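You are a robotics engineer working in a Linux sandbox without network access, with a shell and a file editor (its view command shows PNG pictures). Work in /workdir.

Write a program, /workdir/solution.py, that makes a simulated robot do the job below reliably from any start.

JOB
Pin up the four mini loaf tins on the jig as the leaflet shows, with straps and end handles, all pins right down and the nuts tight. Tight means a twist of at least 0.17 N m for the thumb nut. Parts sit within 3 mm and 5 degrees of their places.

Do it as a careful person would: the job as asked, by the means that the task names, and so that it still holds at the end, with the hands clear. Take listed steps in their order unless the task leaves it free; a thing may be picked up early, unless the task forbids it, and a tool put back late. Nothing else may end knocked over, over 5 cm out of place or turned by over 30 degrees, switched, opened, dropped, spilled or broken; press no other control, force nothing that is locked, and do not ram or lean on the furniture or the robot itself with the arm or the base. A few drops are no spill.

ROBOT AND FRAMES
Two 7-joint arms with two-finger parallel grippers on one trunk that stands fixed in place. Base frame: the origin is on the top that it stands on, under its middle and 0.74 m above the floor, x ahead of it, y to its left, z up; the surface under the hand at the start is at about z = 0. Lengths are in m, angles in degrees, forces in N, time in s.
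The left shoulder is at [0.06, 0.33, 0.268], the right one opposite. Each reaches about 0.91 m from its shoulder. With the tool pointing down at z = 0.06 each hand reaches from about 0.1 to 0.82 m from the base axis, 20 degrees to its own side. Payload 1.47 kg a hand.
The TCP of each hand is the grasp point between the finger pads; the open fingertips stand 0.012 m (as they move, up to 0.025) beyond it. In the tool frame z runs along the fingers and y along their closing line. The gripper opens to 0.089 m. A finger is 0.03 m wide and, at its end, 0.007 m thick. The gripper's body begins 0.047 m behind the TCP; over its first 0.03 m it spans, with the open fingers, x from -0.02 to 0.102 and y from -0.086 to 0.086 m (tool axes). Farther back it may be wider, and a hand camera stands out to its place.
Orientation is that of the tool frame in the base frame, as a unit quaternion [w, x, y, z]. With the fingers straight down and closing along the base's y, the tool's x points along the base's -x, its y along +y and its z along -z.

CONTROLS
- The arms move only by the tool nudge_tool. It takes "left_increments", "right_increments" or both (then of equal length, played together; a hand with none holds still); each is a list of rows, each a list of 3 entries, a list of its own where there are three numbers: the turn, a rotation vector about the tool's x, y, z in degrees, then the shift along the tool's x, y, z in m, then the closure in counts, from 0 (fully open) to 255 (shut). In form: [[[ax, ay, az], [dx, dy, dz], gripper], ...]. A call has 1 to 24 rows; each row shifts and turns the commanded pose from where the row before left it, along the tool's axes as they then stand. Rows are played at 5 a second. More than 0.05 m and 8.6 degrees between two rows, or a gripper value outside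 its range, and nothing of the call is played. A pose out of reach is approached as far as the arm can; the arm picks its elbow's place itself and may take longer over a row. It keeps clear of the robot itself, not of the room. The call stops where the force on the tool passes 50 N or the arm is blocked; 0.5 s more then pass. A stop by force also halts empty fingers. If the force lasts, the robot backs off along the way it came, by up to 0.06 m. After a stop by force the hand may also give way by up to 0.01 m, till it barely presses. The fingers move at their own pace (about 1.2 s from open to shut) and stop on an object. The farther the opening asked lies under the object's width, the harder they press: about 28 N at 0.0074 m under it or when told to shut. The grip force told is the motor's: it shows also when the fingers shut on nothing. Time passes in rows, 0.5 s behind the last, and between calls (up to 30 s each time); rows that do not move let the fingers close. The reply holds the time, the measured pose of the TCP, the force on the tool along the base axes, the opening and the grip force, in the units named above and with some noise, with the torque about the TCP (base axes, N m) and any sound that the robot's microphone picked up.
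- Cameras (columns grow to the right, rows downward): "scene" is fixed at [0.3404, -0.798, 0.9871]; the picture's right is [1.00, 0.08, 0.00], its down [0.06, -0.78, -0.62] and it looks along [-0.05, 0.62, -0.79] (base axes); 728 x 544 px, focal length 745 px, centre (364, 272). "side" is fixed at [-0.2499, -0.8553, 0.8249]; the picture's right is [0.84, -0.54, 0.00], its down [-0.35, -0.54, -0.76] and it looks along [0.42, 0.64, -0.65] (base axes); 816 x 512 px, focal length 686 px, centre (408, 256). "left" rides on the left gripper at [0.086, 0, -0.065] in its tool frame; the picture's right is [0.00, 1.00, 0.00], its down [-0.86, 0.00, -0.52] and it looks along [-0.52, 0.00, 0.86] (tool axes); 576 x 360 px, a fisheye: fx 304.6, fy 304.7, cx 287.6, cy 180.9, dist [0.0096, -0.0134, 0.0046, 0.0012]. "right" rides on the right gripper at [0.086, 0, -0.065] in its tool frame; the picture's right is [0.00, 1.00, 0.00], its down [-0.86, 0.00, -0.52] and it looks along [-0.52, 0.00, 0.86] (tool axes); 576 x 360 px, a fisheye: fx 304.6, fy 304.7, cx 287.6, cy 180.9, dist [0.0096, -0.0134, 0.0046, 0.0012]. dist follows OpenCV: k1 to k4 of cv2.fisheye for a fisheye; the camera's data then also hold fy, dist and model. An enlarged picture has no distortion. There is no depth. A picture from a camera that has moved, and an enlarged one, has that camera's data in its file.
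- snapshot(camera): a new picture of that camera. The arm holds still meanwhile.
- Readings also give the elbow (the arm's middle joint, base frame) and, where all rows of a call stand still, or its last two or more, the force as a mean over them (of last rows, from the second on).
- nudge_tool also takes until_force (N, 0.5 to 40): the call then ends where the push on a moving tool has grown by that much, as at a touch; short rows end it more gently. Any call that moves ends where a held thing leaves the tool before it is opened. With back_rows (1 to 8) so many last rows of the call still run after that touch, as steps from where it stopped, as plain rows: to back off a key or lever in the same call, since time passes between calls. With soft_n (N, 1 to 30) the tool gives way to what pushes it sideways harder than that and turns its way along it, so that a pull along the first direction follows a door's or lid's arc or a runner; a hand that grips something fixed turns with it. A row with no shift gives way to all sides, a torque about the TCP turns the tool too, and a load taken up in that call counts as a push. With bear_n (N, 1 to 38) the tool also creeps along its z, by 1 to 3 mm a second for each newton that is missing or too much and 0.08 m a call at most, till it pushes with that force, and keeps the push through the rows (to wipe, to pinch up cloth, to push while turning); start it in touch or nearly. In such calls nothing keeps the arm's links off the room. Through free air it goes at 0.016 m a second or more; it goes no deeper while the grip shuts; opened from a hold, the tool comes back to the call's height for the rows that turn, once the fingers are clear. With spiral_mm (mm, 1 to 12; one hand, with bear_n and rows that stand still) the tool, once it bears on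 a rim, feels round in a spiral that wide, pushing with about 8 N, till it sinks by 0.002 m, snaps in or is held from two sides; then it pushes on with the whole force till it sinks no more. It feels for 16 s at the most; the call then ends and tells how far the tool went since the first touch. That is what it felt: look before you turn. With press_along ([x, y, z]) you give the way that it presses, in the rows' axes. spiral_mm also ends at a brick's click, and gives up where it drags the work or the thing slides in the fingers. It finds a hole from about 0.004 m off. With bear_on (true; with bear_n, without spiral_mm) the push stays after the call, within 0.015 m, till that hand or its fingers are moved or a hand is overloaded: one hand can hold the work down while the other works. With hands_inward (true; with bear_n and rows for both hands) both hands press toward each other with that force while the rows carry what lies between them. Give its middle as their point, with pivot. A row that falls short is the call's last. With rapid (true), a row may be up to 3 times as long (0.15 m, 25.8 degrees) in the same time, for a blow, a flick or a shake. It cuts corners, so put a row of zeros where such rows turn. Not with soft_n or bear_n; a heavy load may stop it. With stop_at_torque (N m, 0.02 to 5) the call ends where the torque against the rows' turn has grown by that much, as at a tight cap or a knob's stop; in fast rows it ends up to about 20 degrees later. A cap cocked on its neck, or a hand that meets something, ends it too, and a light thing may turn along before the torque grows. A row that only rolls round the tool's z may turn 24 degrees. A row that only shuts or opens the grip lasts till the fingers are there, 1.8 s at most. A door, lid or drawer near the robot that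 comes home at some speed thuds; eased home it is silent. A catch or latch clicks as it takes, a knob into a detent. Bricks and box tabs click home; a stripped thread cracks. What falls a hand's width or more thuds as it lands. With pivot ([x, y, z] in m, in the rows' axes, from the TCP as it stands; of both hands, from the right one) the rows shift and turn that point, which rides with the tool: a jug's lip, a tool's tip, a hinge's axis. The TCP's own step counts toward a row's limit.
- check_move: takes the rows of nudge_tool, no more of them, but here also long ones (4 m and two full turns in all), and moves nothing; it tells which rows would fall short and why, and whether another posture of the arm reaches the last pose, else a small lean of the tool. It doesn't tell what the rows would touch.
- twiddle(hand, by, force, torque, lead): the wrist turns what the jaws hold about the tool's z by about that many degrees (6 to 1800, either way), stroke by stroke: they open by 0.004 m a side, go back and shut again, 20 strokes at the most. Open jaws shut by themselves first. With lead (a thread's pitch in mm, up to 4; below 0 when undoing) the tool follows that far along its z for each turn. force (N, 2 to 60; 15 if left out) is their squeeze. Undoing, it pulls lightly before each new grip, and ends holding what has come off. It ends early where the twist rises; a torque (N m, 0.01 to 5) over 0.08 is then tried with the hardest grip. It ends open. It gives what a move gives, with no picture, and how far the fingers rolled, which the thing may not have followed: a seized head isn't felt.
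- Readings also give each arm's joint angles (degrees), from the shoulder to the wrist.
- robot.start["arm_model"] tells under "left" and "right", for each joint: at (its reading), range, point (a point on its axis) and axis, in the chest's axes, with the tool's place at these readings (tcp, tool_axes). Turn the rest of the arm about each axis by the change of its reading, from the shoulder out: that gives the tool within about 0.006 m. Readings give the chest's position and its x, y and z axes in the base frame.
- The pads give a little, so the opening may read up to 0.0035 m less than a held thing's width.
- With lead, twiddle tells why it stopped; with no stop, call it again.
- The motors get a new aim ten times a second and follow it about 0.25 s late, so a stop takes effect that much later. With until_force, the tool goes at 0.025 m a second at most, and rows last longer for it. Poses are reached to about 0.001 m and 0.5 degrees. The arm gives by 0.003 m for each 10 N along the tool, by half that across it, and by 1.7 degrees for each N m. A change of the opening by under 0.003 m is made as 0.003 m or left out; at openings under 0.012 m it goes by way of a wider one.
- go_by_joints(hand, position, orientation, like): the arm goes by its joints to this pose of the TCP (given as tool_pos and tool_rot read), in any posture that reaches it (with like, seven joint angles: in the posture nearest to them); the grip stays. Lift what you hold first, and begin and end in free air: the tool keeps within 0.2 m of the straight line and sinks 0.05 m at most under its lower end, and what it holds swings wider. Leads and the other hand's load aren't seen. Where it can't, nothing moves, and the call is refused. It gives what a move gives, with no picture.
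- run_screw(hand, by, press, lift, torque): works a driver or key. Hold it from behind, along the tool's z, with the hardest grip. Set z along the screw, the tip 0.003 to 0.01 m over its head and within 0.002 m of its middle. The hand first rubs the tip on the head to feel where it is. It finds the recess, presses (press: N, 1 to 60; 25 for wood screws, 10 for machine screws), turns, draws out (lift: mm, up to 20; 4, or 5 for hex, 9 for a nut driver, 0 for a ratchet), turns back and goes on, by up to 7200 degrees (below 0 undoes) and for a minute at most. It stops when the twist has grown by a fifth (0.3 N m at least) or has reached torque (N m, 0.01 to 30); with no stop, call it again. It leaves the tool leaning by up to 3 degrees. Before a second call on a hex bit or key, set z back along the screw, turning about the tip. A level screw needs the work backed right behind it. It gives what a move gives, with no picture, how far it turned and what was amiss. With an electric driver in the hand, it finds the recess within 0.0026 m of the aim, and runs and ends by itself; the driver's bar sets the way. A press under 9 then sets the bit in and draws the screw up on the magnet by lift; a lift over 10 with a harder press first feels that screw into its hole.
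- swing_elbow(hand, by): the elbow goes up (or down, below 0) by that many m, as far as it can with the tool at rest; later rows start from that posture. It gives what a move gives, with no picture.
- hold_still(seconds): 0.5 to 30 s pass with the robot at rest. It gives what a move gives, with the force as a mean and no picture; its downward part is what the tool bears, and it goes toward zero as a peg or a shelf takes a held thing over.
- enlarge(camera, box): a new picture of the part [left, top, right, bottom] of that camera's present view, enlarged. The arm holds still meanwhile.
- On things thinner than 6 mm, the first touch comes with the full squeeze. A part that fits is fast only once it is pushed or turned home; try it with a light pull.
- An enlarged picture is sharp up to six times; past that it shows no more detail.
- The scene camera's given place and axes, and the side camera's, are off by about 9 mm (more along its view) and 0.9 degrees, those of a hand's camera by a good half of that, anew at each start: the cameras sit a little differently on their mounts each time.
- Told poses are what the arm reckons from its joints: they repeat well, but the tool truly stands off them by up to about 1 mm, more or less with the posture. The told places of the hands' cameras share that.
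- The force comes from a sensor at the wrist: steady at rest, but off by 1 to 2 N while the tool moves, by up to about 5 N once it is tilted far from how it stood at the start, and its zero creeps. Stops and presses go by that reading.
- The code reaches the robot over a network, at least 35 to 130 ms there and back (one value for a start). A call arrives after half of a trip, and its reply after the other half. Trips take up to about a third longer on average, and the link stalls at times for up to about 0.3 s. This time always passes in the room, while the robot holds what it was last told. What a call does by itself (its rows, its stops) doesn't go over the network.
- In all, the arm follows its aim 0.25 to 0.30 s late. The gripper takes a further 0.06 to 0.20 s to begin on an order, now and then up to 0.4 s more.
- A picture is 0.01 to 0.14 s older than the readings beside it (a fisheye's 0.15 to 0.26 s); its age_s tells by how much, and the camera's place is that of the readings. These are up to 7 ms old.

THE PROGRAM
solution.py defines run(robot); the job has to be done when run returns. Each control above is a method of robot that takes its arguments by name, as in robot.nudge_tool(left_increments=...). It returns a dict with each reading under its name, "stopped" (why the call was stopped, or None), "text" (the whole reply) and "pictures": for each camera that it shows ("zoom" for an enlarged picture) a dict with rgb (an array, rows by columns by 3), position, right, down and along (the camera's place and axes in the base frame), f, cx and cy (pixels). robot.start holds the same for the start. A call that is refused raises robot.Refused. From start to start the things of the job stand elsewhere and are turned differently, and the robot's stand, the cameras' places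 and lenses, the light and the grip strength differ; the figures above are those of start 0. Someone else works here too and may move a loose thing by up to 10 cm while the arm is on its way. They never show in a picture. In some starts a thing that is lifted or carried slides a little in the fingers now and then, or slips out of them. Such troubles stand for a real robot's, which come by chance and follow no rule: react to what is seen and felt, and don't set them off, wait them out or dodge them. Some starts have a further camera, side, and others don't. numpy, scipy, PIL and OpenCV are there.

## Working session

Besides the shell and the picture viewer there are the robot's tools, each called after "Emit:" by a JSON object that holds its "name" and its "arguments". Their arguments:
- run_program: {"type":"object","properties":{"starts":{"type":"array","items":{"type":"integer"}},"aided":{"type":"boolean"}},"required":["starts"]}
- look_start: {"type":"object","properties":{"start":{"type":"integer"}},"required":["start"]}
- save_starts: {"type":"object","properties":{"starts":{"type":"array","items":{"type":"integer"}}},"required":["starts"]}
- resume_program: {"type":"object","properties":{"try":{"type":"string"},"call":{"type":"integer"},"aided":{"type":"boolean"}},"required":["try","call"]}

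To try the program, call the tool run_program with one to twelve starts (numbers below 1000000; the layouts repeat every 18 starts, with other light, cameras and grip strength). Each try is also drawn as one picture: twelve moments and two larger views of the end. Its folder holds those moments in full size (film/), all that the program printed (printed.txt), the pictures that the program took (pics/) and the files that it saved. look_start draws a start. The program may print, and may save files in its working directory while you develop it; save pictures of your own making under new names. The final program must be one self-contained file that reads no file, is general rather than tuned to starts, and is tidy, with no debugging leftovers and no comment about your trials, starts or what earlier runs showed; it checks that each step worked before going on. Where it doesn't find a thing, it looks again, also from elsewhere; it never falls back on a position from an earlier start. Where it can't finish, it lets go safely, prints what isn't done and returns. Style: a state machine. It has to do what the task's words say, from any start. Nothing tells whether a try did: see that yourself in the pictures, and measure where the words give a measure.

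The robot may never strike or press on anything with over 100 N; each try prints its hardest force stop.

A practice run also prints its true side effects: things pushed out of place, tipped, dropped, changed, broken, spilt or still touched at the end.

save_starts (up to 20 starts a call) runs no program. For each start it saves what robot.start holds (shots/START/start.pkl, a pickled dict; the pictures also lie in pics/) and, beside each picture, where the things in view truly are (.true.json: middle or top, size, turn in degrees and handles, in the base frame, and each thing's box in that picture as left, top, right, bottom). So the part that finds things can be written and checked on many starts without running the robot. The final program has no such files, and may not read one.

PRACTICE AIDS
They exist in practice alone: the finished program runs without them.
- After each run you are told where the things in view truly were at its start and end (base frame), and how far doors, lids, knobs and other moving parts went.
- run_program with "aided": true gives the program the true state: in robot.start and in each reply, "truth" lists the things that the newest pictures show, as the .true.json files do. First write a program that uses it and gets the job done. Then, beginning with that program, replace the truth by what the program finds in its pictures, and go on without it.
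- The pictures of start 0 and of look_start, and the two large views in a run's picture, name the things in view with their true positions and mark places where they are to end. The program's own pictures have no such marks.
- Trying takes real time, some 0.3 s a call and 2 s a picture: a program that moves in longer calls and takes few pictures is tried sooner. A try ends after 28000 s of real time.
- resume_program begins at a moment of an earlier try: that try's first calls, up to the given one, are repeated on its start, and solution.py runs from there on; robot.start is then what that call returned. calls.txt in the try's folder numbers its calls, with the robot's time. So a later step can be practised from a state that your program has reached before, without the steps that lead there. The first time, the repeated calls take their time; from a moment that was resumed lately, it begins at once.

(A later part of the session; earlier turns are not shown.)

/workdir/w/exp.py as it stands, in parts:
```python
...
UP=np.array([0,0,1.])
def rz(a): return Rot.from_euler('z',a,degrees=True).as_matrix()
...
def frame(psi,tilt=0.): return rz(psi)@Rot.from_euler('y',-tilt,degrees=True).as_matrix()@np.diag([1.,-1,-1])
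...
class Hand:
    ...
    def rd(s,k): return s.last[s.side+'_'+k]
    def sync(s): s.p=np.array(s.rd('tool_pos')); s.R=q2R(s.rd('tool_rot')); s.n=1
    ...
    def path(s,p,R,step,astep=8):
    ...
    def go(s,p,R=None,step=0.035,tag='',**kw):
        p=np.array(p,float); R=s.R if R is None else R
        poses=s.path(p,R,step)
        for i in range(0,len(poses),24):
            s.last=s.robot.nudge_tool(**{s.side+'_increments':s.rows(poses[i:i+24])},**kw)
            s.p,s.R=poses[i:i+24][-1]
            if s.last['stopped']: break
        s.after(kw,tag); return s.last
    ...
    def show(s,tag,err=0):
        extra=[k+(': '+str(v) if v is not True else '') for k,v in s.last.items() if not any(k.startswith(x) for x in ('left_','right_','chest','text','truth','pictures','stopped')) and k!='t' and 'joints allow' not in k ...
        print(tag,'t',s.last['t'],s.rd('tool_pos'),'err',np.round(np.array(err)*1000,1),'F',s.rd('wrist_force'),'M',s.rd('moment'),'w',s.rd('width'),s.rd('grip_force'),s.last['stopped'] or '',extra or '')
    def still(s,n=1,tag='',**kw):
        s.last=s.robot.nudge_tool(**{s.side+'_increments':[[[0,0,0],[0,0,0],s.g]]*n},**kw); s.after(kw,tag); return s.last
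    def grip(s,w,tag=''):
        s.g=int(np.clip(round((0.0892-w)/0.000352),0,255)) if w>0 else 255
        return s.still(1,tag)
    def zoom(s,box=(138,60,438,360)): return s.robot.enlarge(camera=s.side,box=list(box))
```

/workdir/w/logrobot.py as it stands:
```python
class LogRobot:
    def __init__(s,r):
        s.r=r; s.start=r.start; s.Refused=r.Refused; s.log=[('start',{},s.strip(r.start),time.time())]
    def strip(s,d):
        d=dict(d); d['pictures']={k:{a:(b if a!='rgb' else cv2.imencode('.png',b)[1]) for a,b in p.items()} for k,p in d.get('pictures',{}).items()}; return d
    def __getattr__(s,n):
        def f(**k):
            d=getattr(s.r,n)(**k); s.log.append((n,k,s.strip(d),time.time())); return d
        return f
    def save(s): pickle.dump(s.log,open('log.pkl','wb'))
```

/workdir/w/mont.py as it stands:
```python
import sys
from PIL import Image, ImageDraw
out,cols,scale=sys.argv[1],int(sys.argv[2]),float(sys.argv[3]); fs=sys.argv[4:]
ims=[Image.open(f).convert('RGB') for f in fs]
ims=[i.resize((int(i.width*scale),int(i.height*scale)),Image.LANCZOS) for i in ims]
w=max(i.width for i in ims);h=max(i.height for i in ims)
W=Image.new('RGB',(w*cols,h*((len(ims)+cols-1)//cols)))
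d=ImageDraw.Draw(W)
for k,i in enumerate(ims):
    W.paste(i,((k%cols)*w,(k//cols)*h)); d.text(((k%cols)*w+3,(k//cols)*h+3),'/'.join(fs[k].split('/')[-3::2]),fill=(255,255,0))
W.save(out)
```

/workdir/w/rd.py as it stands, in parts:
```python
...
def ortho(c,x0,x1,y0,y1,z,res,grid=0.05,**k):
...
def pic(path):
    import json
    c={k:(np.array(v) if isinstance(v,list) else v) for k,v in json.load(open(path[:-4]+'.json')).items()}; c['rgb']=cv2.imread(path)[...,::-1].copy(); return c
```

Emit:
{"name": "run_program", "arguments": {"starts": [4], "aided": true}}

```text
start 4: the program ran to its end; ended at 162 s after 119 calls; force stops 0; side effects: none; picture: runs/007_start4/film.png
truly, at the start (base frame, m): mini loaf tin middle [0.166, 0.509, 0.021], turned -8.0 degrees; mini loaf tin middle [0.142, 0.693, 0.021], turned 137.0 degrees; mini loaf tin middle [0.369, 0.503, 0.021], turned -104.0 degrees; mini loaf tin middle [0.293, 0.665, 0.021], turned -82.0 degrees; flat strap middle [0.418, 0.25, 0.015], turned -90.0 degrees; flat strap middle [0.466, 0.25, 0.015], turned -90.0 degrees; tack pin middle [0.195, -0.005, 0.025], turned -90.0 degrees; tack pin middle [0.195, -0.05, 0.025], turned -90.0 degrees; tack pin middle [0.238, -0.005, 0.025], turned -90.0 degrees; tack pin middle [0.238, -0.05, 0.025], turned -90.0 degrees; tack pin middle [0.281, -0.005, 0.025], turned -90.0 degrees; tack pin middle [0.281, -0.05, 0.025], turned -90.0 degrees; tack pin middle [0.324, -0.005, 0.025], turned -90.0 degrees; tack pin middle [0.324, -0.05, 0.025], turned -90.0 degrees; end handle middle [0.447, -0.018, 0.009], turned -96.0 degrees; end handle middle [0.473, -0.094, 0.009], turned -74.0 degrees
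truly, at the end (base frame, m): mini loaf tin middle [0.3, 0.133, 0.039], turned -90.0 degrees; mini loaf tin middle [0.301, 0.211, 0.039], turned 90.0 degrees; mini loaf tin middle [0.301, 0.289, 0.039], turned -90.0 degrees; mini loaf tin middle [0.301, 0.367, 0.039], turned -90.0 degrees; flat strap middle [0.269, 0.249, 0.061], turned -90.0 degrees; flat strap middle [0.333, 0.251, 0.061], turned -90.0 degrees; tack pin middle [0.195, -0.005, 0.025], turned -90.0 degrees; tack pin middle [0.195, -0.05, 0.025], turned -90.0 degrees; tack pin middle [0.238, -0.005, 0.025], turned -90.0 degrees; tack pin middle [0.238, -0.05, 0.025], turned -90.0 degrees; tack pin middle [0.281, -0.005, 0.025], turned -90.0 degrees; tack pin middle [0.281, -0.05, 0.025], turned -90.0 degrees; tack pin middle [0.324, -0.005, 0.025], turned -90.0 degrees; tack pin middle [0.324, -0.05, 0.025], turned -90.0 degrees; end handle middle [0.447, -0.018, 0.009], turned -96.0 degrees; end handle middle [0.473, -0.094, 0.009], turned -74.0 degrees
.3  0.3  0.3] F [-0.3, -0.2, 0.1] M [0.02, -0.03, 0.01] w 0.0502 22.3  
lifted t 95.2 [0.3679, 0.5029, 0.1313] err [-1.1 -0.1  0.3] F [0.1, -0.3, -0.7] M [0.04, 0.0, 0.0] w 0.0502 22.7  
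seat tin t 101.6 [0.3006, 0.2892, 0.0643] err [0.6 0.2 8.3] F [-0.3, 0.1, 0.1] M [0.03, -0.01, 0.01] w 0.0502 22.2 stopped in row 11 (left hand): the force on the tool changed by as much as was asked; the commanded pose now lies on the row's line, as far along as the tool got 
grip tin t 112.9 [0.2915, 0.6641, 0.0458] err [-1.1 -0.6 -0.1] F [0.0, 0.1, -0.2] M [-0.01, 0.04, -0.01] w 0.0502 22.3  
lifted t 114.2 [0.292, 0.6639, 0.1311] err [-1.  -1.1  0.1] F [-0.1, -0.1, -1.0] M [0.02, -0.02, 0.0] w 0.0502 21.9  
seat tin t 121.2 [0.2994, 0.3667, 0.0662] err [-0.6 -0.3 10.2] F [-0.4, 0.1, -0.8] M [-0.01, 0.0, 0.0] w 0.0502 22.0 stopped in row 11 (left hand): the force on the tool changed by as much as was asked; the commanded pose now lies on the row's line, as far along as the tool got 
at strap t 131.5 [0.4179, 0.25, 0.0367] err [-0.1  0.   0.2] F [-0.3, 0.2, -0.6] M [-0.01, -0.05, -0.01] w 0.0338 0.0  
grip strap t 133.0 [0.4178, 0.2507, 0.0366] err [-0.2  0.7  0. ] F [-0.2, 0.2, -0.1] M [-0.08, -0.02, -0.02] w 0.0201 22.8  
lifted t 134.4 [0.4176, 0.2502, 0.1171] err [-0.4  0.2  0.6] F [-0.3, 0.1, -0.8] M [-0.01, -0.07, 0.0] w 0.0201 22.8  
hover t 138.0 [0.2684, 0.2499, 0.1041] err [ 0.4 -0.1 -0.2] F [-0.1, 0.2, -0.8] M [-0.03, -0.02, 0.0] w 0.0201 22.9  
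seat strap t 141.5 [0.2687, 0.2499, 0.0828] err [ 0.7 -0.1  6.5] F [-0.2, 0.1, 0.0] M [0.0, -0.01, 0.05] w 0.0201 22.9 stopped in row 13 (left hand): the force on the tool changed by as much as was asked; the commanded pose now lies on the row's line, as far along as the tool got 
at strap t 150.1 [0.4661, 0.2494, 0.0368] err [ 0.1 -0.6  0.3] F [0.0, 0.4, -0.2] M [-0.06, -0.01, 0.0] w 0.0353 0.0  
grip strap t 151.5 [0.4659, 0.2496, 0.0364] err [-0.1 -0.3 -0.2] F [-0.3, 0.3, -0.2] M [0.01, -0.03, 0.01] w 0.0201 23.0  
lifted t 153.0 [0.4655, 0.2499, 0.1167] err [-0.5 -0.1  0.2] F [0.1, 0.3, -1.0] M [-0.05, 0.02, 0.0] w 0.0201 23.4  
hover t 155.4 [0.3308, 0.2503, 0.1041] err [-1.2  0.3 -0.2] F [0.1, 0.4, -0.9] M [-0.06, 0.0, 0.0] w 0.0201 23.4  
seat strap t 159.1 [0.3327, 0.2502, 0.0824] err [0.7 0.2 6.1] F [0.0, 0.5, 0.0] M [0.09, 0.01, 0.04] w 0.0201 22.9 stopped in row 14 (left hand): the force on the tool changed by as much as was asked; the commanded pose now lies on the row's line, as far along as the tool got
```

```bash
cd /workdir; head -12 runs/007_start4/printed.txt; tail -1 runs/007_start4/calls.txt; python3 w/mont.py w/a.png 5 0.6 $(ls runs/007_start4/pics/*zoom.png | sed -n '1,4p;13,30p')
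```

```text
touch 0.0887 t 14.3 [0.44, 0.6197, 0.0126] err [ 0.  -0.3 12.6] F [0.3, -0.1, 0.3] M [0.04, 0.02, 0.01] w 0.0889 0.0 stopped in row 13 (left hand): the force on the tool changed by as much as was asked; the commanded pose now lies on the row's line, as far along as the tool got 
touch 0.06 t 19.9 [0.44, 0.6207, 0.0214] err [ 0.   0.7 21.4] F [-0.1, -0.1, 0.4] M [0.01, 0.01, 0.0] w 0.06 0.0 stopped in row 10 (left hand): the force on the tool changed by as much as was asked; the commanded pose now lies on the row's line, as far along as the tool got 
touch 0.045 t 25.4 [0.4403, 0.6201, 0.024] err [ 0.3  0.1 24. ] F [-0.1, 0.1, 0.6] M [0.01, -0.02, 0.01] w 0.0448 0.1 stopped in row 8 (left hand): the force on the tool changed by as much as was asked; the commanded pose now lies on the row's line, as far along as the tool got 
touch 0.03 t 30.4 [0.4401, 0.6206, 0.0254] err [ 0.1  0.6 25.4] F [-0.1, -0.2, 0.7] M [-0.01, -0.01, 0.01] w 0.03 0.1 stopped in row 7 (left hand): the force on the tool changed by as much as was asked; the commanded pose now lies on the row's line, as far along as the tool got 
touch 0.015 t 35.4 [0.4399, 0.62, 0.0255] err [-0.1  0.  25.5] F [0.1, 0.0, 0.4] M [0.03, 0.01, 0.01] w 0.0148 0.0 stopped in row 7 (left hand): the force on the tool changed by as much as was asked; the commanded pose now lies on the row's line, as far along as the tool got 
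touch 0 t 40.5 [0.4405, 0.6196, 0.0245] err [ 0.5 -0.4 24.5] F [-0.2, -0.1, 0.4] M [0.0, 0.01, 0.0] w 0.0 18.5 stopped in row 7 (left hand): the force on the tool changed by as much as was asked; the commanded pose now lies on the row's line, as far along as the tool got 
grip tin t 50.7 [0.166, 0.5097, 0.0464] err [0.  0.5 0.3] F [0.2, 0.3, -0.1] M [0.0, 0.01, 0.01] w 0.0502 21.8  
lifted t 51.9 [0.1655, 0.5089, 0.1301] err [-0.5 -0.1 -0.9] F [-0.1, 0.1, -0.9] M [-0.01, -0.02, 0.0] w 0.0502 22.5  
seat tin t 59.4 [0.3004, 0.1331, 0.0644] err [0.4 0.1 8.4] F [-0.1, -0.3, 0.1] M [0.02, -0.03, 0.0] w 0.0502 22.4 stopped in row 11 (left hand): the force on the tool changed by as much as was asked; the commanded pose now lies on the row's line, as far along as the tool got 
grip tin t 72.0 [0.1421, 0.6931, 0.0471] err [0.1 0.1 0.9] F [0.0, 0.1, 0.2] M [0.05, -0.04, 0.0] w 0.0498 22.4  
lifted t 73.2 [0.1421, 0.6926, 0.1319] err [ 0.1 -0.4  0.9] F [0.0, 0.1, -0.7] M [0.01, -0.02, -0.01] w 0.0498 22.8  
seat tin t 82.6 [0.3012, 0.2106, 0.0652] err [ 1.2 -0.4  9.2] F [-0.6, 0.3, 0.4] M [0.02, 0.05, -0.03] w 0.0498 22.6 stopped in row 10 (left hand): the force on the tool changed by as much as was asked; the commanded pose now lies on the row's line, as far along as the tool got 
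119 161.8 s enlarge
```

View /workdir/w/a.png

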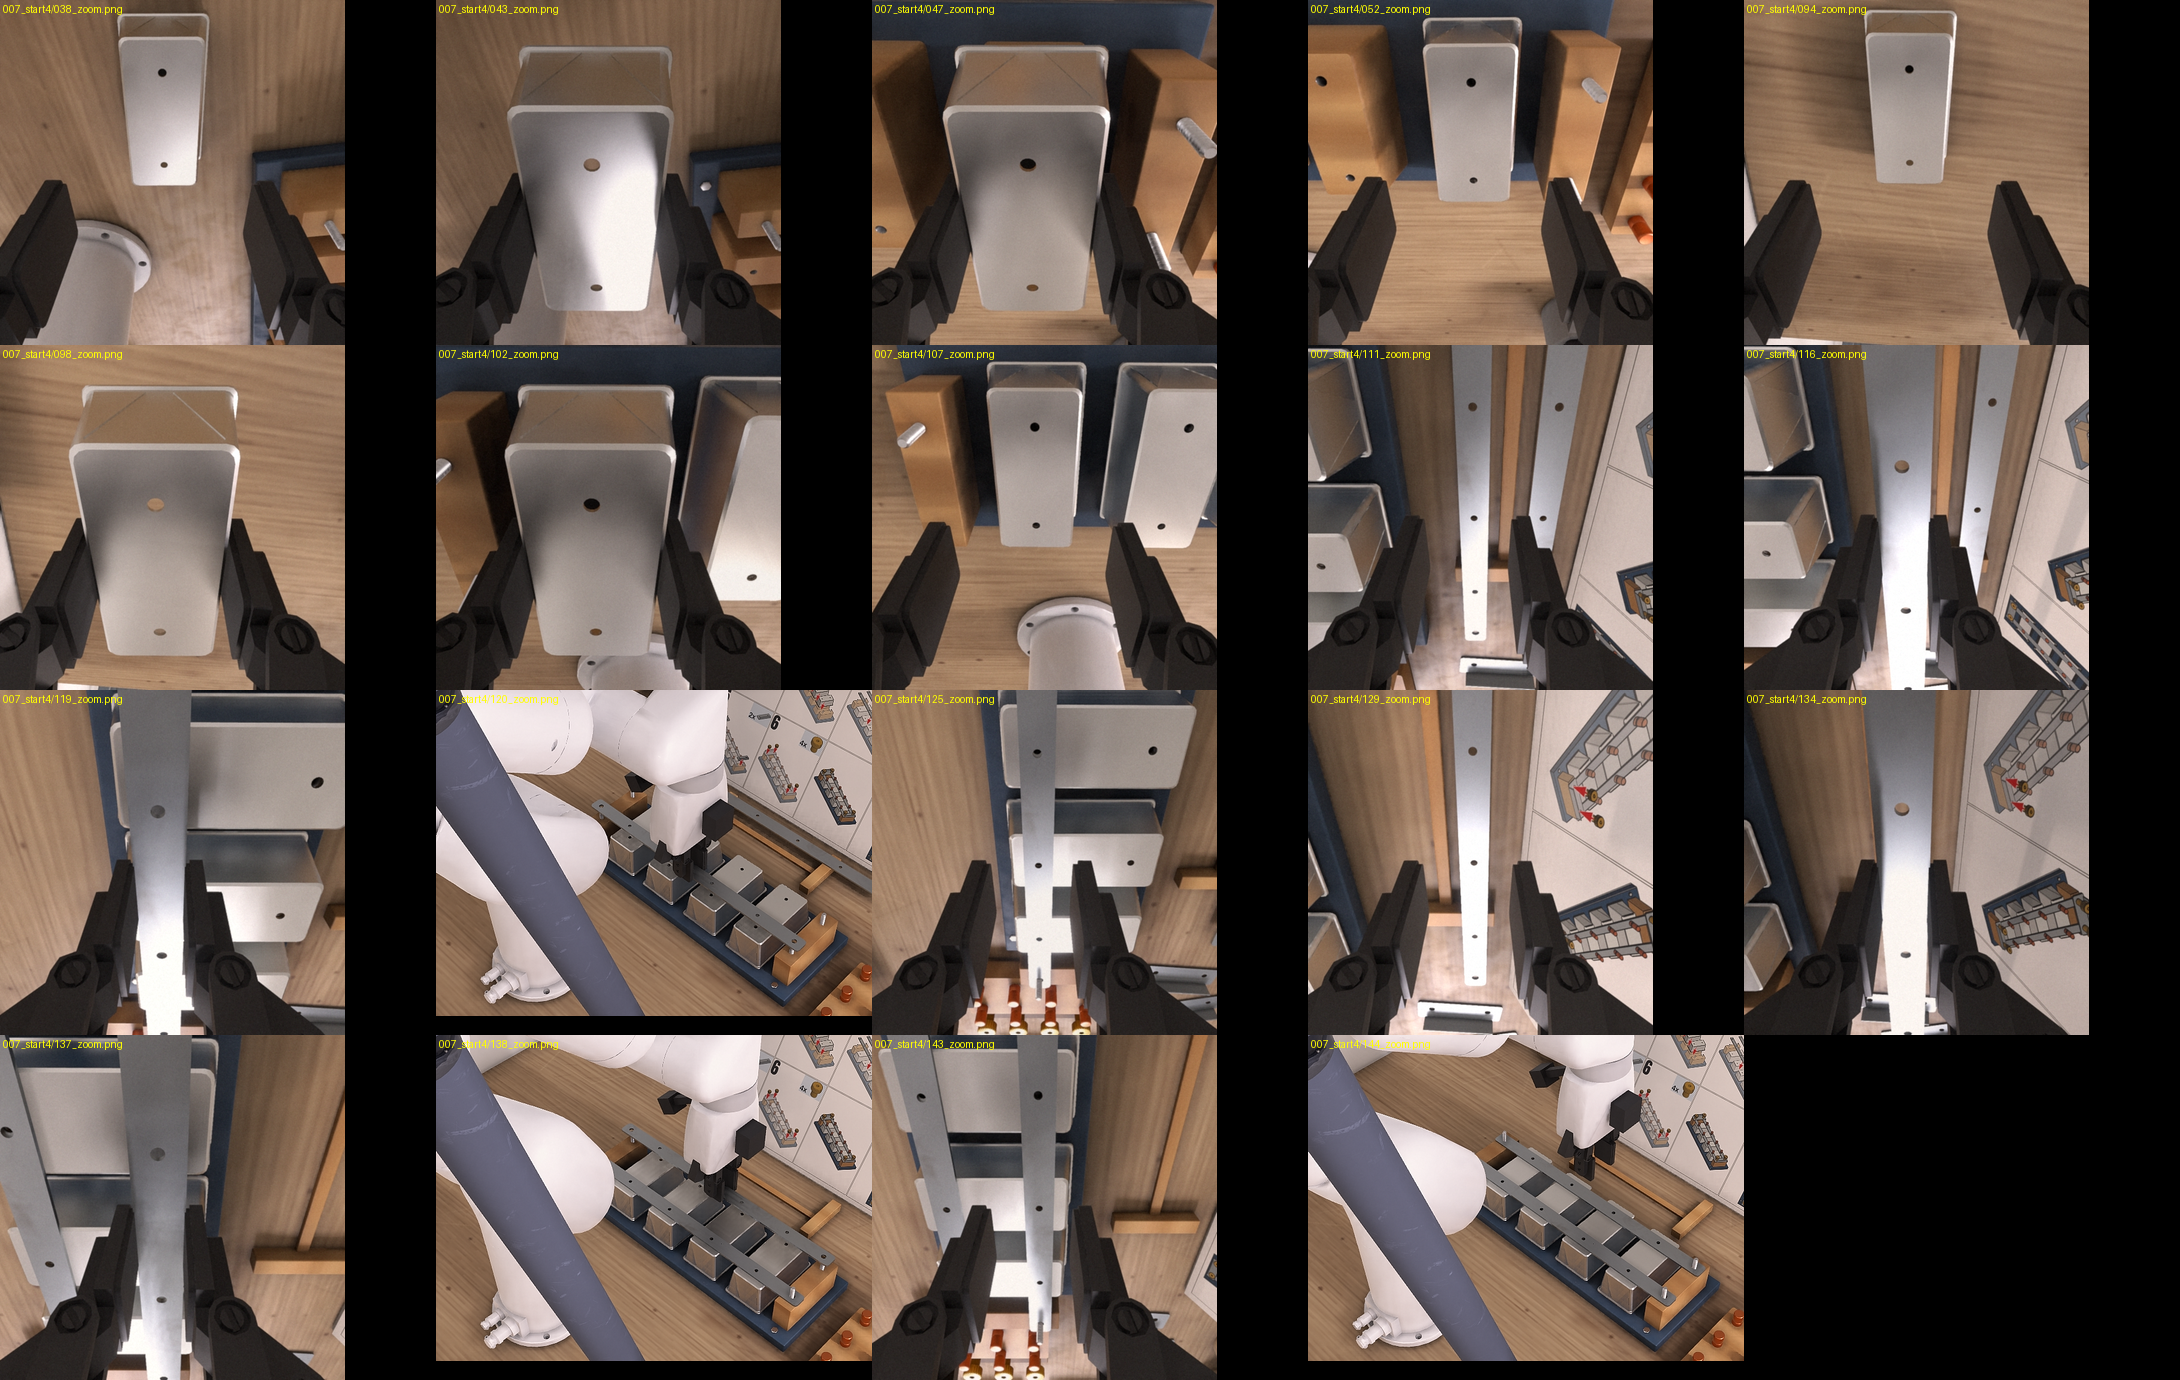

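```bash
cd /workdir; cat w/exp.py w/logrobot.py > solution.py; cat >> solution.py <<'E'
def run(robot):
    robot=LogRobot(robot)
    try: main(robot)
    finally: robot.save()
def main(robot):
    y0=0.25
    L=Hand(robot,'left',160)
    robot.enlarge(camera='scene',box=[380,370,520,490])
    offs=[(0,0),(0.001,0),(0,0.0018),(0.003,0)]
    for k,(ox,oy) in enumerate(offs):
        c=np.array([0.195+0.043*k,-0.005,0.0555])
        L.grip(0.026); L.go([L.p[0],L.p[1],0.135]); L.go([c[0],c[1],0.135],frame(0)); L.go(c+0.03*UP); L.zoom((208,140,368,300))
        L.go(c,step=0.015); L.grip(0,'grip pin'); L.go(c+0.03*UP,step=0.01,tag='lifted'); L.go(c+0.08*UP); L.zoom((228,170,348,290))
        d=np.array([0.268+ox+0.0005,y0+0.078*(k-1.5)+oy,0.0555+0.0625-0.025])
        L.go([d[0],d[1],0.135]); L.go(d+0.028*UP,tag='hover'); L.zoom((218,150,358,290))
        L.go(d-0.004*UP,step=0.002,until_force=4,tag='insert'); L.zoom((218,150,358,290))
        if L.p[2]>d[2]+0.012:
            L.still(2,'spiral',bear_n=12,spiral_mm=4); print(L.last['text'][-300:])
        L.go(L.p-0.012*UP,step=0.002,until_force=15,tag='press'); L.zoom((218,150,358,290))
        L.grip(0.026); L.go(d+0.04*UP,step=0.02); L.zoom((188,100,388,300))
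    for k,(hx,hy,yaw) in enumerate(((0.447,-0.018,-96),(0.473,-0.094,-74))):
        n=rz(yaw)[:,0]
        c=np.array([hx,hy,0.0255+0.006])+n*0.0148
        psi=yaw+90
        L.go([L.p[0],L.p[1],0.135]); L.grip(0.016); L.go([c[0],c[1],0.135],frame(psi)); L.go(c+0.04*UP); L.zoom()
        L.go(c,step=0.015,until_force=5,tag='at handle'); L.grip(0,'grip handle'); L.go(c+0.10*UP,tag='lifted'); L.zoom()
        s=(-1,1)[k]
        d=np.array([0.3005,y0+s*(0.176+0.0178),c[2]+0.0625])
        R=frame(0 if k==0 else 180)
        L.go([d[0],d[1],0.135],R); L.go(d+0.022*UP,tag='hover'); L.zoom()
        L.go(d-0.004*UP,step=0.002,until_force=4,tag='seat handle'); L.grip(0.014); L.go(d+0.06*UP,step=0.02); L.zoom()
    L.go([0.3,0.1,0.15],frame(0))
    L.go([0.26,-0.10,0.15],frame(0,25)); L.zoom((178,70,398,290))
    L.go([0.26,-0.07,0.08],frame(-90,-10)); L.zoom((178,70,398,290))
    L.go([0.26,-0.07,0.14],frame(0))
    robot.enlarge(camera='scene',box=[200,130,520,400])
E
```

```text
(no output)
```

Emit:
{"name": "resume_program", "arguments": {"try": "runs/007_start4", "call": 119, "aided": true}}

```text
start 4: the program ran to its end; ended at 320 s after 122 calls; force stops 0; side effects: none; picture: runs/008_start4/film.png
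truly, at the start (base frame, m): mini loaf tin middle [0.166, 0.509, 0.021], turned -8.0 degrees; mini loaf tin middle [0.142, 0.693, 0.021], turned 137.0 degrees; mini loaf tin middle [0.369, 0.503, 0.021], turned -104.0 degrees; mini loaf tin middle [0.293, 0.665, 0.021], turned -82.0 degrees; flat strap middle [0.418, 0.25, 0.015], turned -90.0 degrees; flat strap middle [0.466, 0.25, 0.015], turned -90.0 degrees; tack pin middle [0.195, -0.005, 0.025], turned -90.0 degrees; tack pin middle [0.195, -0.05, 0.025], turned -90.0 degrees; tack pin middle [0.238, -0.005, 0.025], turned -90.0 degrees; tack pin middle [0.238, -0.05, 0.025], turned -90.0 degrees; tack pin middle [0.281, -0.005, 0.025], turned -90.0 degrees; tack pin middle [0.281, -0.05, 0.025], turned -90.0 degrees; tack pin middle [0.324, -0.005, 0.025], turned -90.0 degrees; tack pin middle [0.324, -0.05, 0.025], turned -90.0 degrees; end handle middle [0.447, -0.018, 0.009], turned -96.0 degrees; end handle middle [0.473, -0.094, 0.009], turned -74.0 degrees
truly, at the end (base frame, m): mini loaf tin middle [0.3, 0.133, 0.039], turned -90.0 degrees; mini loaf tin middle [0.3, 0.211, 0.039], turned 90.0 degrees; mini loaf tin middle [0.3, 0.289, 0.039], turned -90.0 degrees; mini loaf tin middle [0.3, 0.367, 0.039], turned -89.0 degrees; flat strap middle [0.268, 0.249, 0.061], turned -90.0 degrees; flat strap middle [0.333, 0.25, 0.061], turned -90.0 degrees; tack pin middle [0.268, 0.133, 0.063], turned -18.0 degrees; tack pin middle [0.195, -0.05, 0.025], turned -90.0 degrees; tack pin middle [0.268, 0.211, 0.063], turned -74.0 degrees; tack pin middle [0.238, -0.05, 0.025], turned -90.0 degrees; tack pin middle [0.268, 0.289, 0.063], turned -92.0 degrees; tack pin middle [0.281, -0.05, 0.025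], turned -90.0 degrees; tack pin middle [0.268, 0.367, 0.063], turned -89.0 degrees; tack pin middle [0.324, -0.05, 0.025], turned -90.0 degrees; end handle middle [0.301, 0.071, 0.071], turned -90.0 degrees; end handle middle [0.3, 0.429, 0.071], turned 90.0 degrees
anded pose now lies on the row's line, as far along as the tool got 
spiral t 256.8 [0.2689, 0.3664, 0.0903] err [ -3.2  -0.8 -22.1] F [-0.4, 0.8, 0.9] M [-0.13, -0.05, 0.0] w 0.0137 22.4 stopped in row 2 (left hand): it sank and bears again, or is held from two sides; the commanded pose is now the measured one ['the left tool went since the first touch: [-0.0042, -0.0008, -0.0219]']
130.0]
the left tool went since the first touch: [-0.0042, -0.0008, -0.0219]
chest position: [0.0, 0.0, 0.2679]
chest axes: [[1.0, 0.0, 0.0], [0.0, 1.0, 0.0], [0.0, 0.0, 1.0]]
stopped in row 2 (left hand): it sank and bears again, or is held from two sides; the commanded pose is now the measured one
press t 258.6 [0.2699, 0.3666, 0.0882] err [1.  0.2 9.9] F [-0.7, 1.2, 0.6] M [-0.15, -0.02, -0.01] w 0.0137 23.0 stopped in row 6 (left hand): the force on the tool changed by as much as was asked; the commanded pose now lies on the row's line, as far along as the tool got 
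at handle t 270.4 [0.4457, -0.0325, 0.0308] err [ 0.2  0.2 -0.7] F [-0.3, 0.9, 0.0] M [-0.13, -0.06, 0.0] w 0.0163 0.2  
grip handle t 271.8 [0.4457, -0.0325, 0.0309] err [ 0.2  0.2 -0.4] F [-0.4, 0.9, -0.1] M [-0.12, -0.05, 0.0] w 0.0023 19.6  
lifted t 273.1 [0.445, -0.0323, 0.131] err [-0.5  0.4 -0.5] F [-0.2, 0.8, -0.6] M [-0.11, -0.04, 0.0] w 0.0023 20.0  
hover t 275.8 [0.3012, 0.0563, 0.1166] err [0.7 0.1 0.6] F [-0.5, 1.0, -0.6] M [-0.15, -0.08, 0.0] w 0.0023 20.2  
seat handle t 279.4 [0.3007, 0.0559, 0.0934] err [ 0.2 -0.3  3.4] F [-0.4, 1.0, 0.4] M [-0.16, -0.08, 0.0] w 0.0023 19.5 stopped in row 14 (left hand): the force on the tool changed by as much as was asked; the commanded pose now lies on the row's line, as far along as the tool got 
at handle t 290.2 [0.4771, -0.1076, 0.0313] err [ 0.   0.6 -0.2] F [-0.4, 1.0, -0.2] M [-0.15, -0.08, -0.01] w 0.0167 0.0  
grip handle t 292.1 [0.4772, -0.1074, 0.0312] err [ 0.1  0.7 -0.3] F [-0.3, 0.9, -0.2] M [-0.15, -0.08, -0.01] w 0.0023 19.6  
lifted t 293.3 [0.4767, -0.1079, 0.1313] err [-0.4  0.3 -0.2] F [-0.5, 0.9, -0.9] M [-0.13, -0.09, -0.01] w 0.0023 19.8  
hover t 299.2 [0.2993, 0.444, 0.116] err [-1.2  0.2  0. ] F [-0.5, 0.9, -0.5] M [-0.13, -0.08, 0.0] w 0.0023 19.9  
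seat handle t 302.7 [0.3003, 0.4436, 0.0936] err [-0.2 -0.2  3.6] F [-0.8, 0.9, 0.3] M [-0.14, -0.12, 0.0] w 0.0023 19.3 stopped in row 14 (left hand): the force on the tool changed by as much as was asked; the commanded pose now lies on the row's line, as far along as the tool got
```

```bash
cd /workdir; ls runs; R=$(ls -d runs/008*); cut -c1-200 $R/printed.txt | head -14; tail -1 $R/calls.txt; ls $R/pics/*zoom.png | wc -l
```

```text
002_start0
003_start0
004_start1
005_start0
006_start0
006_start1
006_start11
006_start14
007_start4
008_start4
grip pin t 170.8 [0.1956, -0.0055, 0.0555] err [ 0.6 -0.3  0. ] F [0.0, 0.3, -0.7] M [-0.05, 0.0, 0.0] w 0.0137 23.3  
lifted t 172.3 [0.1961, -0.005, 0.0859] err [1.1 0.  0.4] F [-0.1, 0.4, -0.9] M [-0.06, -0.02, 0.0] w 0.0137 23.3  
hover t 176.1 [0.269, 0.1331, 0.1212] err [0.5 0.1 0.2] F [-0.3, 0.6, -0.7] M [-0.09, -0.06, 0.0] w 0.0137 23.0  
insert t 180.2 [0.2694, 0.1329, 0.093] err [ 0.9 -0.1  4. ] F [-0.1, 0.3, -0.3] M [-0.05, -0.04, 0.0] w 0.0137 22.5 stopped in row 17 (left hand): the force on the tool changed by as much as was asked
press t 182.3 [0.2698, 0.1333, 0.0886] err [0.4 0.4 7.6] F [0.1, 0.6, -0.7] M [-0.08, -0.04, 0.01] w 0.0137 22.6 stopped in row 6 (left hand): the force on the tool changed by as much as was asked; th
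grip pin t 192.6 [0.2385, -0.0049, 0.0555] err [0.4 0.1 0. ] F [-0.2, 0.7, -0.5] M [-0.09, -0.04, 0.01] w 0.0137 22.8  
lifted t 194.0 [0.238, -0.0051, 0.0857] err [ 0.  -0.1  0.2] F [-0.2, 0.7, -0.6] M [-0.1, -0.04, -0.01] w 0.0137 22.6  
hover t 198.2 [0.2693, 0.2114, 0.1211] err [-0.2  0.4  0.1] F [-0.1, 0.5, -0.8] M [-0.08, -0.02, 0.0] w 0.0137 22.8  
insert t 201.7 [0.2687, 0.2114, 0.099] err [-0.8  0.4 10. ] F [-0.6, 0.3, -0.8] M [-0.12, -0.05, 0.0] w 0.0137 23.4 stopped in row 14 (left hand): the force on the tool changed by as much as was asked
press t 203.9 [0.2695, 0.2112, 0.0918] err [ 0.8 -0.2  4.8] F [-5.6, 4.5, 12.6] M [0.01, 0.08, 0.0] w 0.0137 22.8  
 t 206.9 [0.2695, 0.211, 0.1281] err [ 0.   0.  -4.9] F [-0.1, 0.9, -0.6] M [-0.13, -0.03, -0.01] w 0.0262 0.0  
grip pin t 216.4 [0.2819, -0.0052, 0.0561] err [ 0.6 -0.1  0.4] F [-0.2, 0.7, -0.3] M [-0.09, -0.03, 0.0] w 0.0137 22.9  
lifted t 217.6 [0.2809, -0.0048, 0.086] err [-0.1  0.2  0.5] F [0.1, 0.5, -0.7] M [-0.08, 0.01, -0.01] w 0.0137 23.0  
hover t 222.2 [0.2689, 0.2911, 0.1203] err [ 0.4  0.3 -0.7] F [-0.3, 0.7, -0.5] M [-0.09, -0.03, 0.0] w 0.0137 23.2  
241 319.5 s enlarge
37
```

```bash
cd /workdir; R=runs/008_start4; cut -c1-150 $R/printed.txt | sed -n '15,22p'; python3 w/mont.py w/a.png 5 0.6 $(ls $R/pics/*zoom.png | sed -n '2,7p;10,11p;17p;23p;26,29p;31,32p;35,36p')
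```

```text
insert t 224.1 [0.2694, 0.291, 0.1136] err [ 0.9  0.2 24.6] F [-0.2, 0.6, 0.1] M [-0.09, 0.0, 0.0] w 0.0137 22.9 stopped in row 5 (left hand): the for
spiral t 227.9 [0.2698, 0.2895, 0.0914] err [  0.4  -1.5 -22.2] F [-0.5, 0.8, 0.8] M [-0.11, -0.01, 0.0] w 0.0137 23.3 stopped in row 2 (left hand): i
110.0]
the left tool went since the first touch: [-0.0011, -0.0013, -0.0224]
chest position: [0.0, 0.0, 0.2679]
chest axes: [[1.0, 0.0, 0.0], [0.0, 1.0, 0.0], [0.0, 0.0, 1.0]]
stopped in row 2 (left hand): it sank and bears again, or is held from two sides; the commanded pose is now the measured one
press t 230.0 [0.2708, 0.2893, 0.0878] err [ 1.  -0.2  8.4] F [-0.5, 0.6, 0.4] M [-0.15, -0.03, 0.0] w 0.0137 22.5 stopped in row 6 (left hand): the f
```

View /workdir/w/a.png

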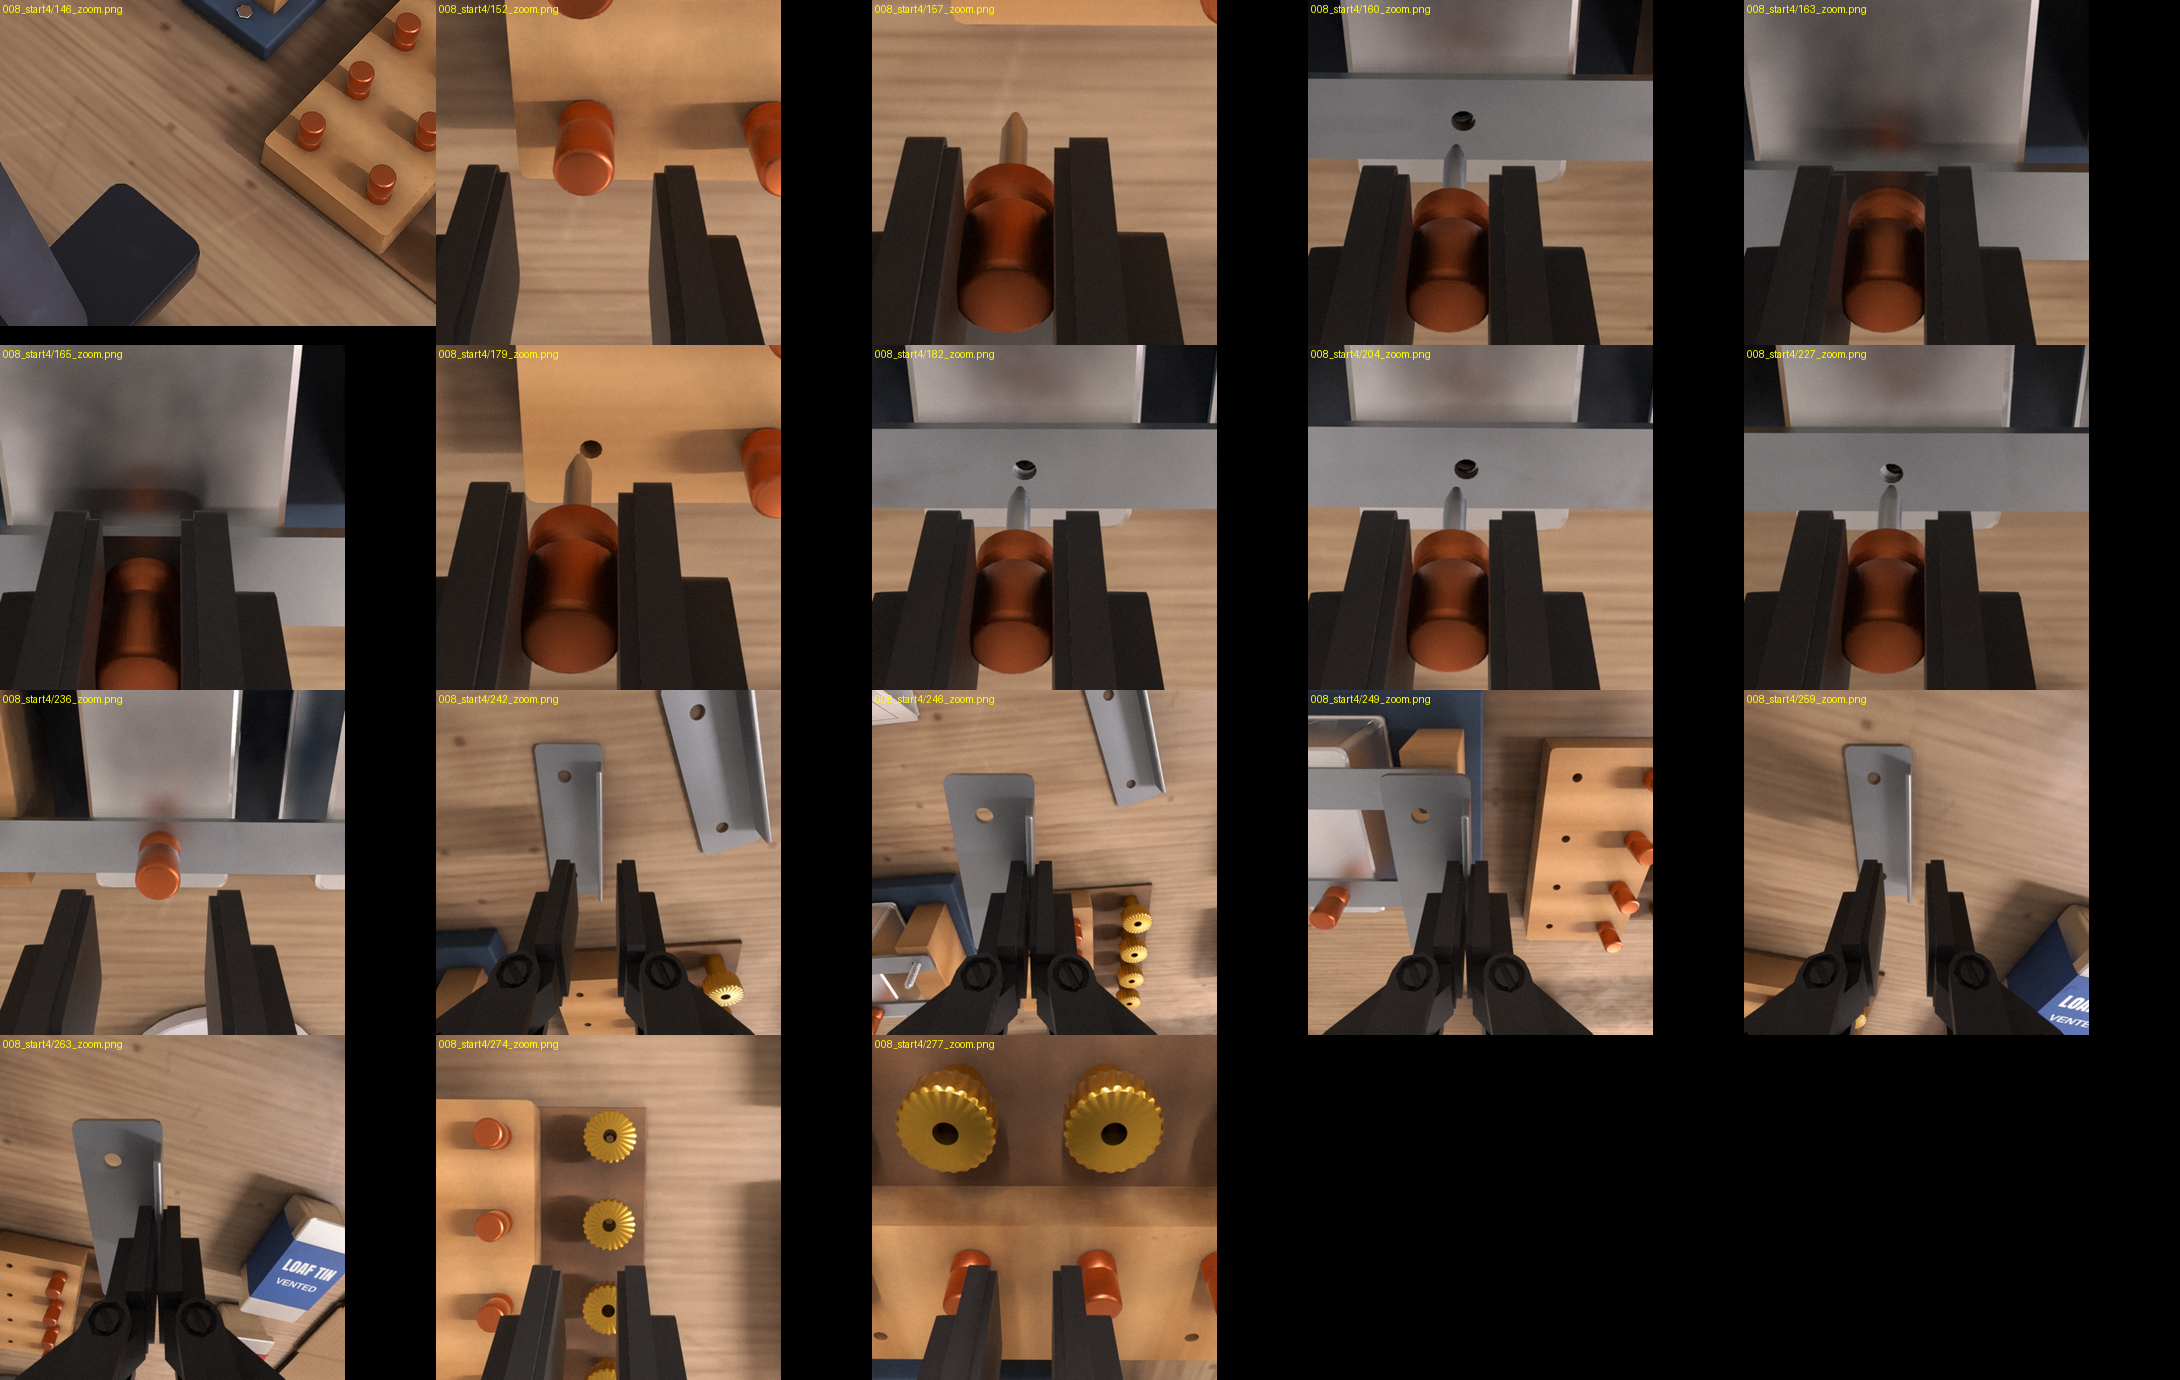

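```bash
cd /workdir; python3 - <<'E'
import sys; sys.path.insert(0,'/workdir/w')
from rd import *
from scipy.optimize import least_squares
P='runs/008_start4/pics/'
a,b=pic(P+'274_zoom.png'),pic(P+'277_zoom.png')
s=1/0.6
# hand-read picture points (montage px) of pin tops, block holes and nut holes
A={'p0':(488-436,1134-1035),'p1':(488-436,1226-1035),'n0':(610-436,1136.5-1035),'n1':(609-436,1225-1035),'n2':(608-436,1311-1035)}
B={'na':(945.5-872,1134-1035),'nb':(1114-872,1133.5-1035)}
def ray(c,uv):
    C=np.array([c['right'],c['down'],c['along']]).T; return C@np.array([(uv[0]*s-c['cx'])/c['f'],(uv[1]*s-c['cy'])/c['f'],1])
def pl(c,uv,z): r=ray(c,uv); return c['position']+r*(z-c['position'][2])/r[2]
for k,v in A.items(): print(k,[pl(a,v,z)[:2] for z in ((0.045,) if k[0]=='p' else (0.02,0.025,0.03))])
for k,v in B.items(): print(k,[pl(b,v,z)[:2] for z in (0.02,0.025,0.03,0.035)])
x=ortho(pic('runs/003_start0/pics/033_zoom.png'),0.17,0.35,-0.44,-0.37,0.003,0.0002,0.01)
save('w/a.png',np.vstack([x,cv2.resize(pic('runs/003_start0/pics/033_zoom.png')['rgb'][220:400,80:380][::-1,::-1],(x.shape[1],540),interpolation=cv2.INTER_CUBIC)]))
E
```

```text
p0 [array([ 0.3256, -0.046 ])]
p1 [array([ 0.2836, -0.045 ])]
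n0 [array([ 0.3262, -0.1013]), array([ 0.3259, -0.1013]), array([ 0.3256, -0.1013])]
n1 [array([ 0.2808, -0.101 ]), array([ 0.2815, -0.101 ]), array([ 0.2822, -0.101 ])]
n2 [array([ 0.2347, -0.1006]), array([ 0.2364, -0.1006]), array([ 0.2381, -0.1006])]
na [array([ 0.2904, -0.0998]), array([ 0.2891, -0.1029]), array([ 0.2877, -0.1059]), array([ 0.2864, -0.109 ])]
nb [array([ 0.2419, -0.1   ]), array([ 0.2428, -0.1031]), array([ 0.2437, -0.1062]), array([ 0.2446, -0.1092])]
```

View /workdir/w/a.png

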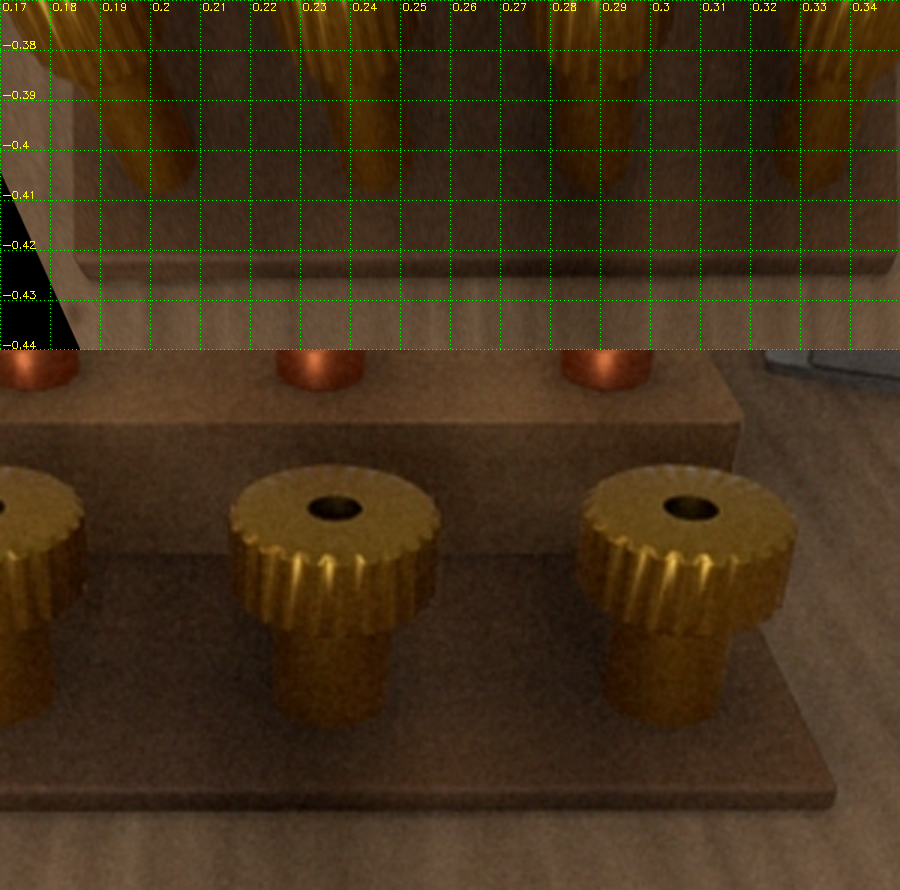

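```bash
cd /workdir; cat w/exp.py w/logrobot.py > solution.py; cat >> solution.py <<'E'
def run(robot):
    robot=LogRobot(robot)
    try: main(robot)
    finally: robot.save()
def main(robot):
    y0=0.25
    L=Hand(robot,'left',215)
    L.grip(0.010); L.go([0.195,-0.106,0.075],frame(0)); L.go([0.195,-0.106,0.04],step=0.002,until_force=3,tag='nut top'); L.go([0.195,-0.106,0.12])
    for k,(dx,dy,ox) in enumerate(((0.032,-0.176,0),(-0.032,-0.176,0.002))):
        c=np.array([0.324-0.043*k,-0.106,0.0255+0.022])
        L.grip(0.038); L.go([L.p[0],L.p[1],0.14]); L.go([c[0],c[1],0.14],frame(0)); L.go(c+0.03*UP); L.zoom((188,120,388,320))
        L.go(c,step=0.015,until_force=5,tag='at nut'); L.grip(0,'grip nut'); L.go(c+0.03*UP,step=0.01,tag='lifted'); L.go(c+0.09*UP); L.zoom((208,150,368,310))
        d=np.array([0.3005+dx+ox,y0+dy,c[2]-0.004+0.065])
        L.go([d[0],d[1],0.14]); L.go(d+0.02*UP,tag='hover'); L.zoom((208,150,368,310))
        L.go(d,step=0.002,until_force=3,tag='touch'); 
        L.still(2,'spiral',bear_n=8,spiral_mm=3); L.zoom((208,150,368,310))
        for i in range(4):
            L.last=robot.twiddle(hand='left',by=1800,lead=1.0,torque=0.25,force=15); L.sync(); L.show('twiddle'); 
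            print([l for l in L.last['text'].split('\n') if not l.startswith(('left_','right_','chest'))])
            L.g=int((0.0892-L.rd('width'))/0.000352)
            L.zoom((208,150,368,310))
            if L.last['stopped'] or 'twist' in L.last['text']: break
        L.grip(0.04); L.go([L.p[0],L.p[1],0.15]); L.zoom((188,100,388,300))
    robot.enlarge(camera='scene',box=[400,280,520,400])
E
```

```text
(no output)
```

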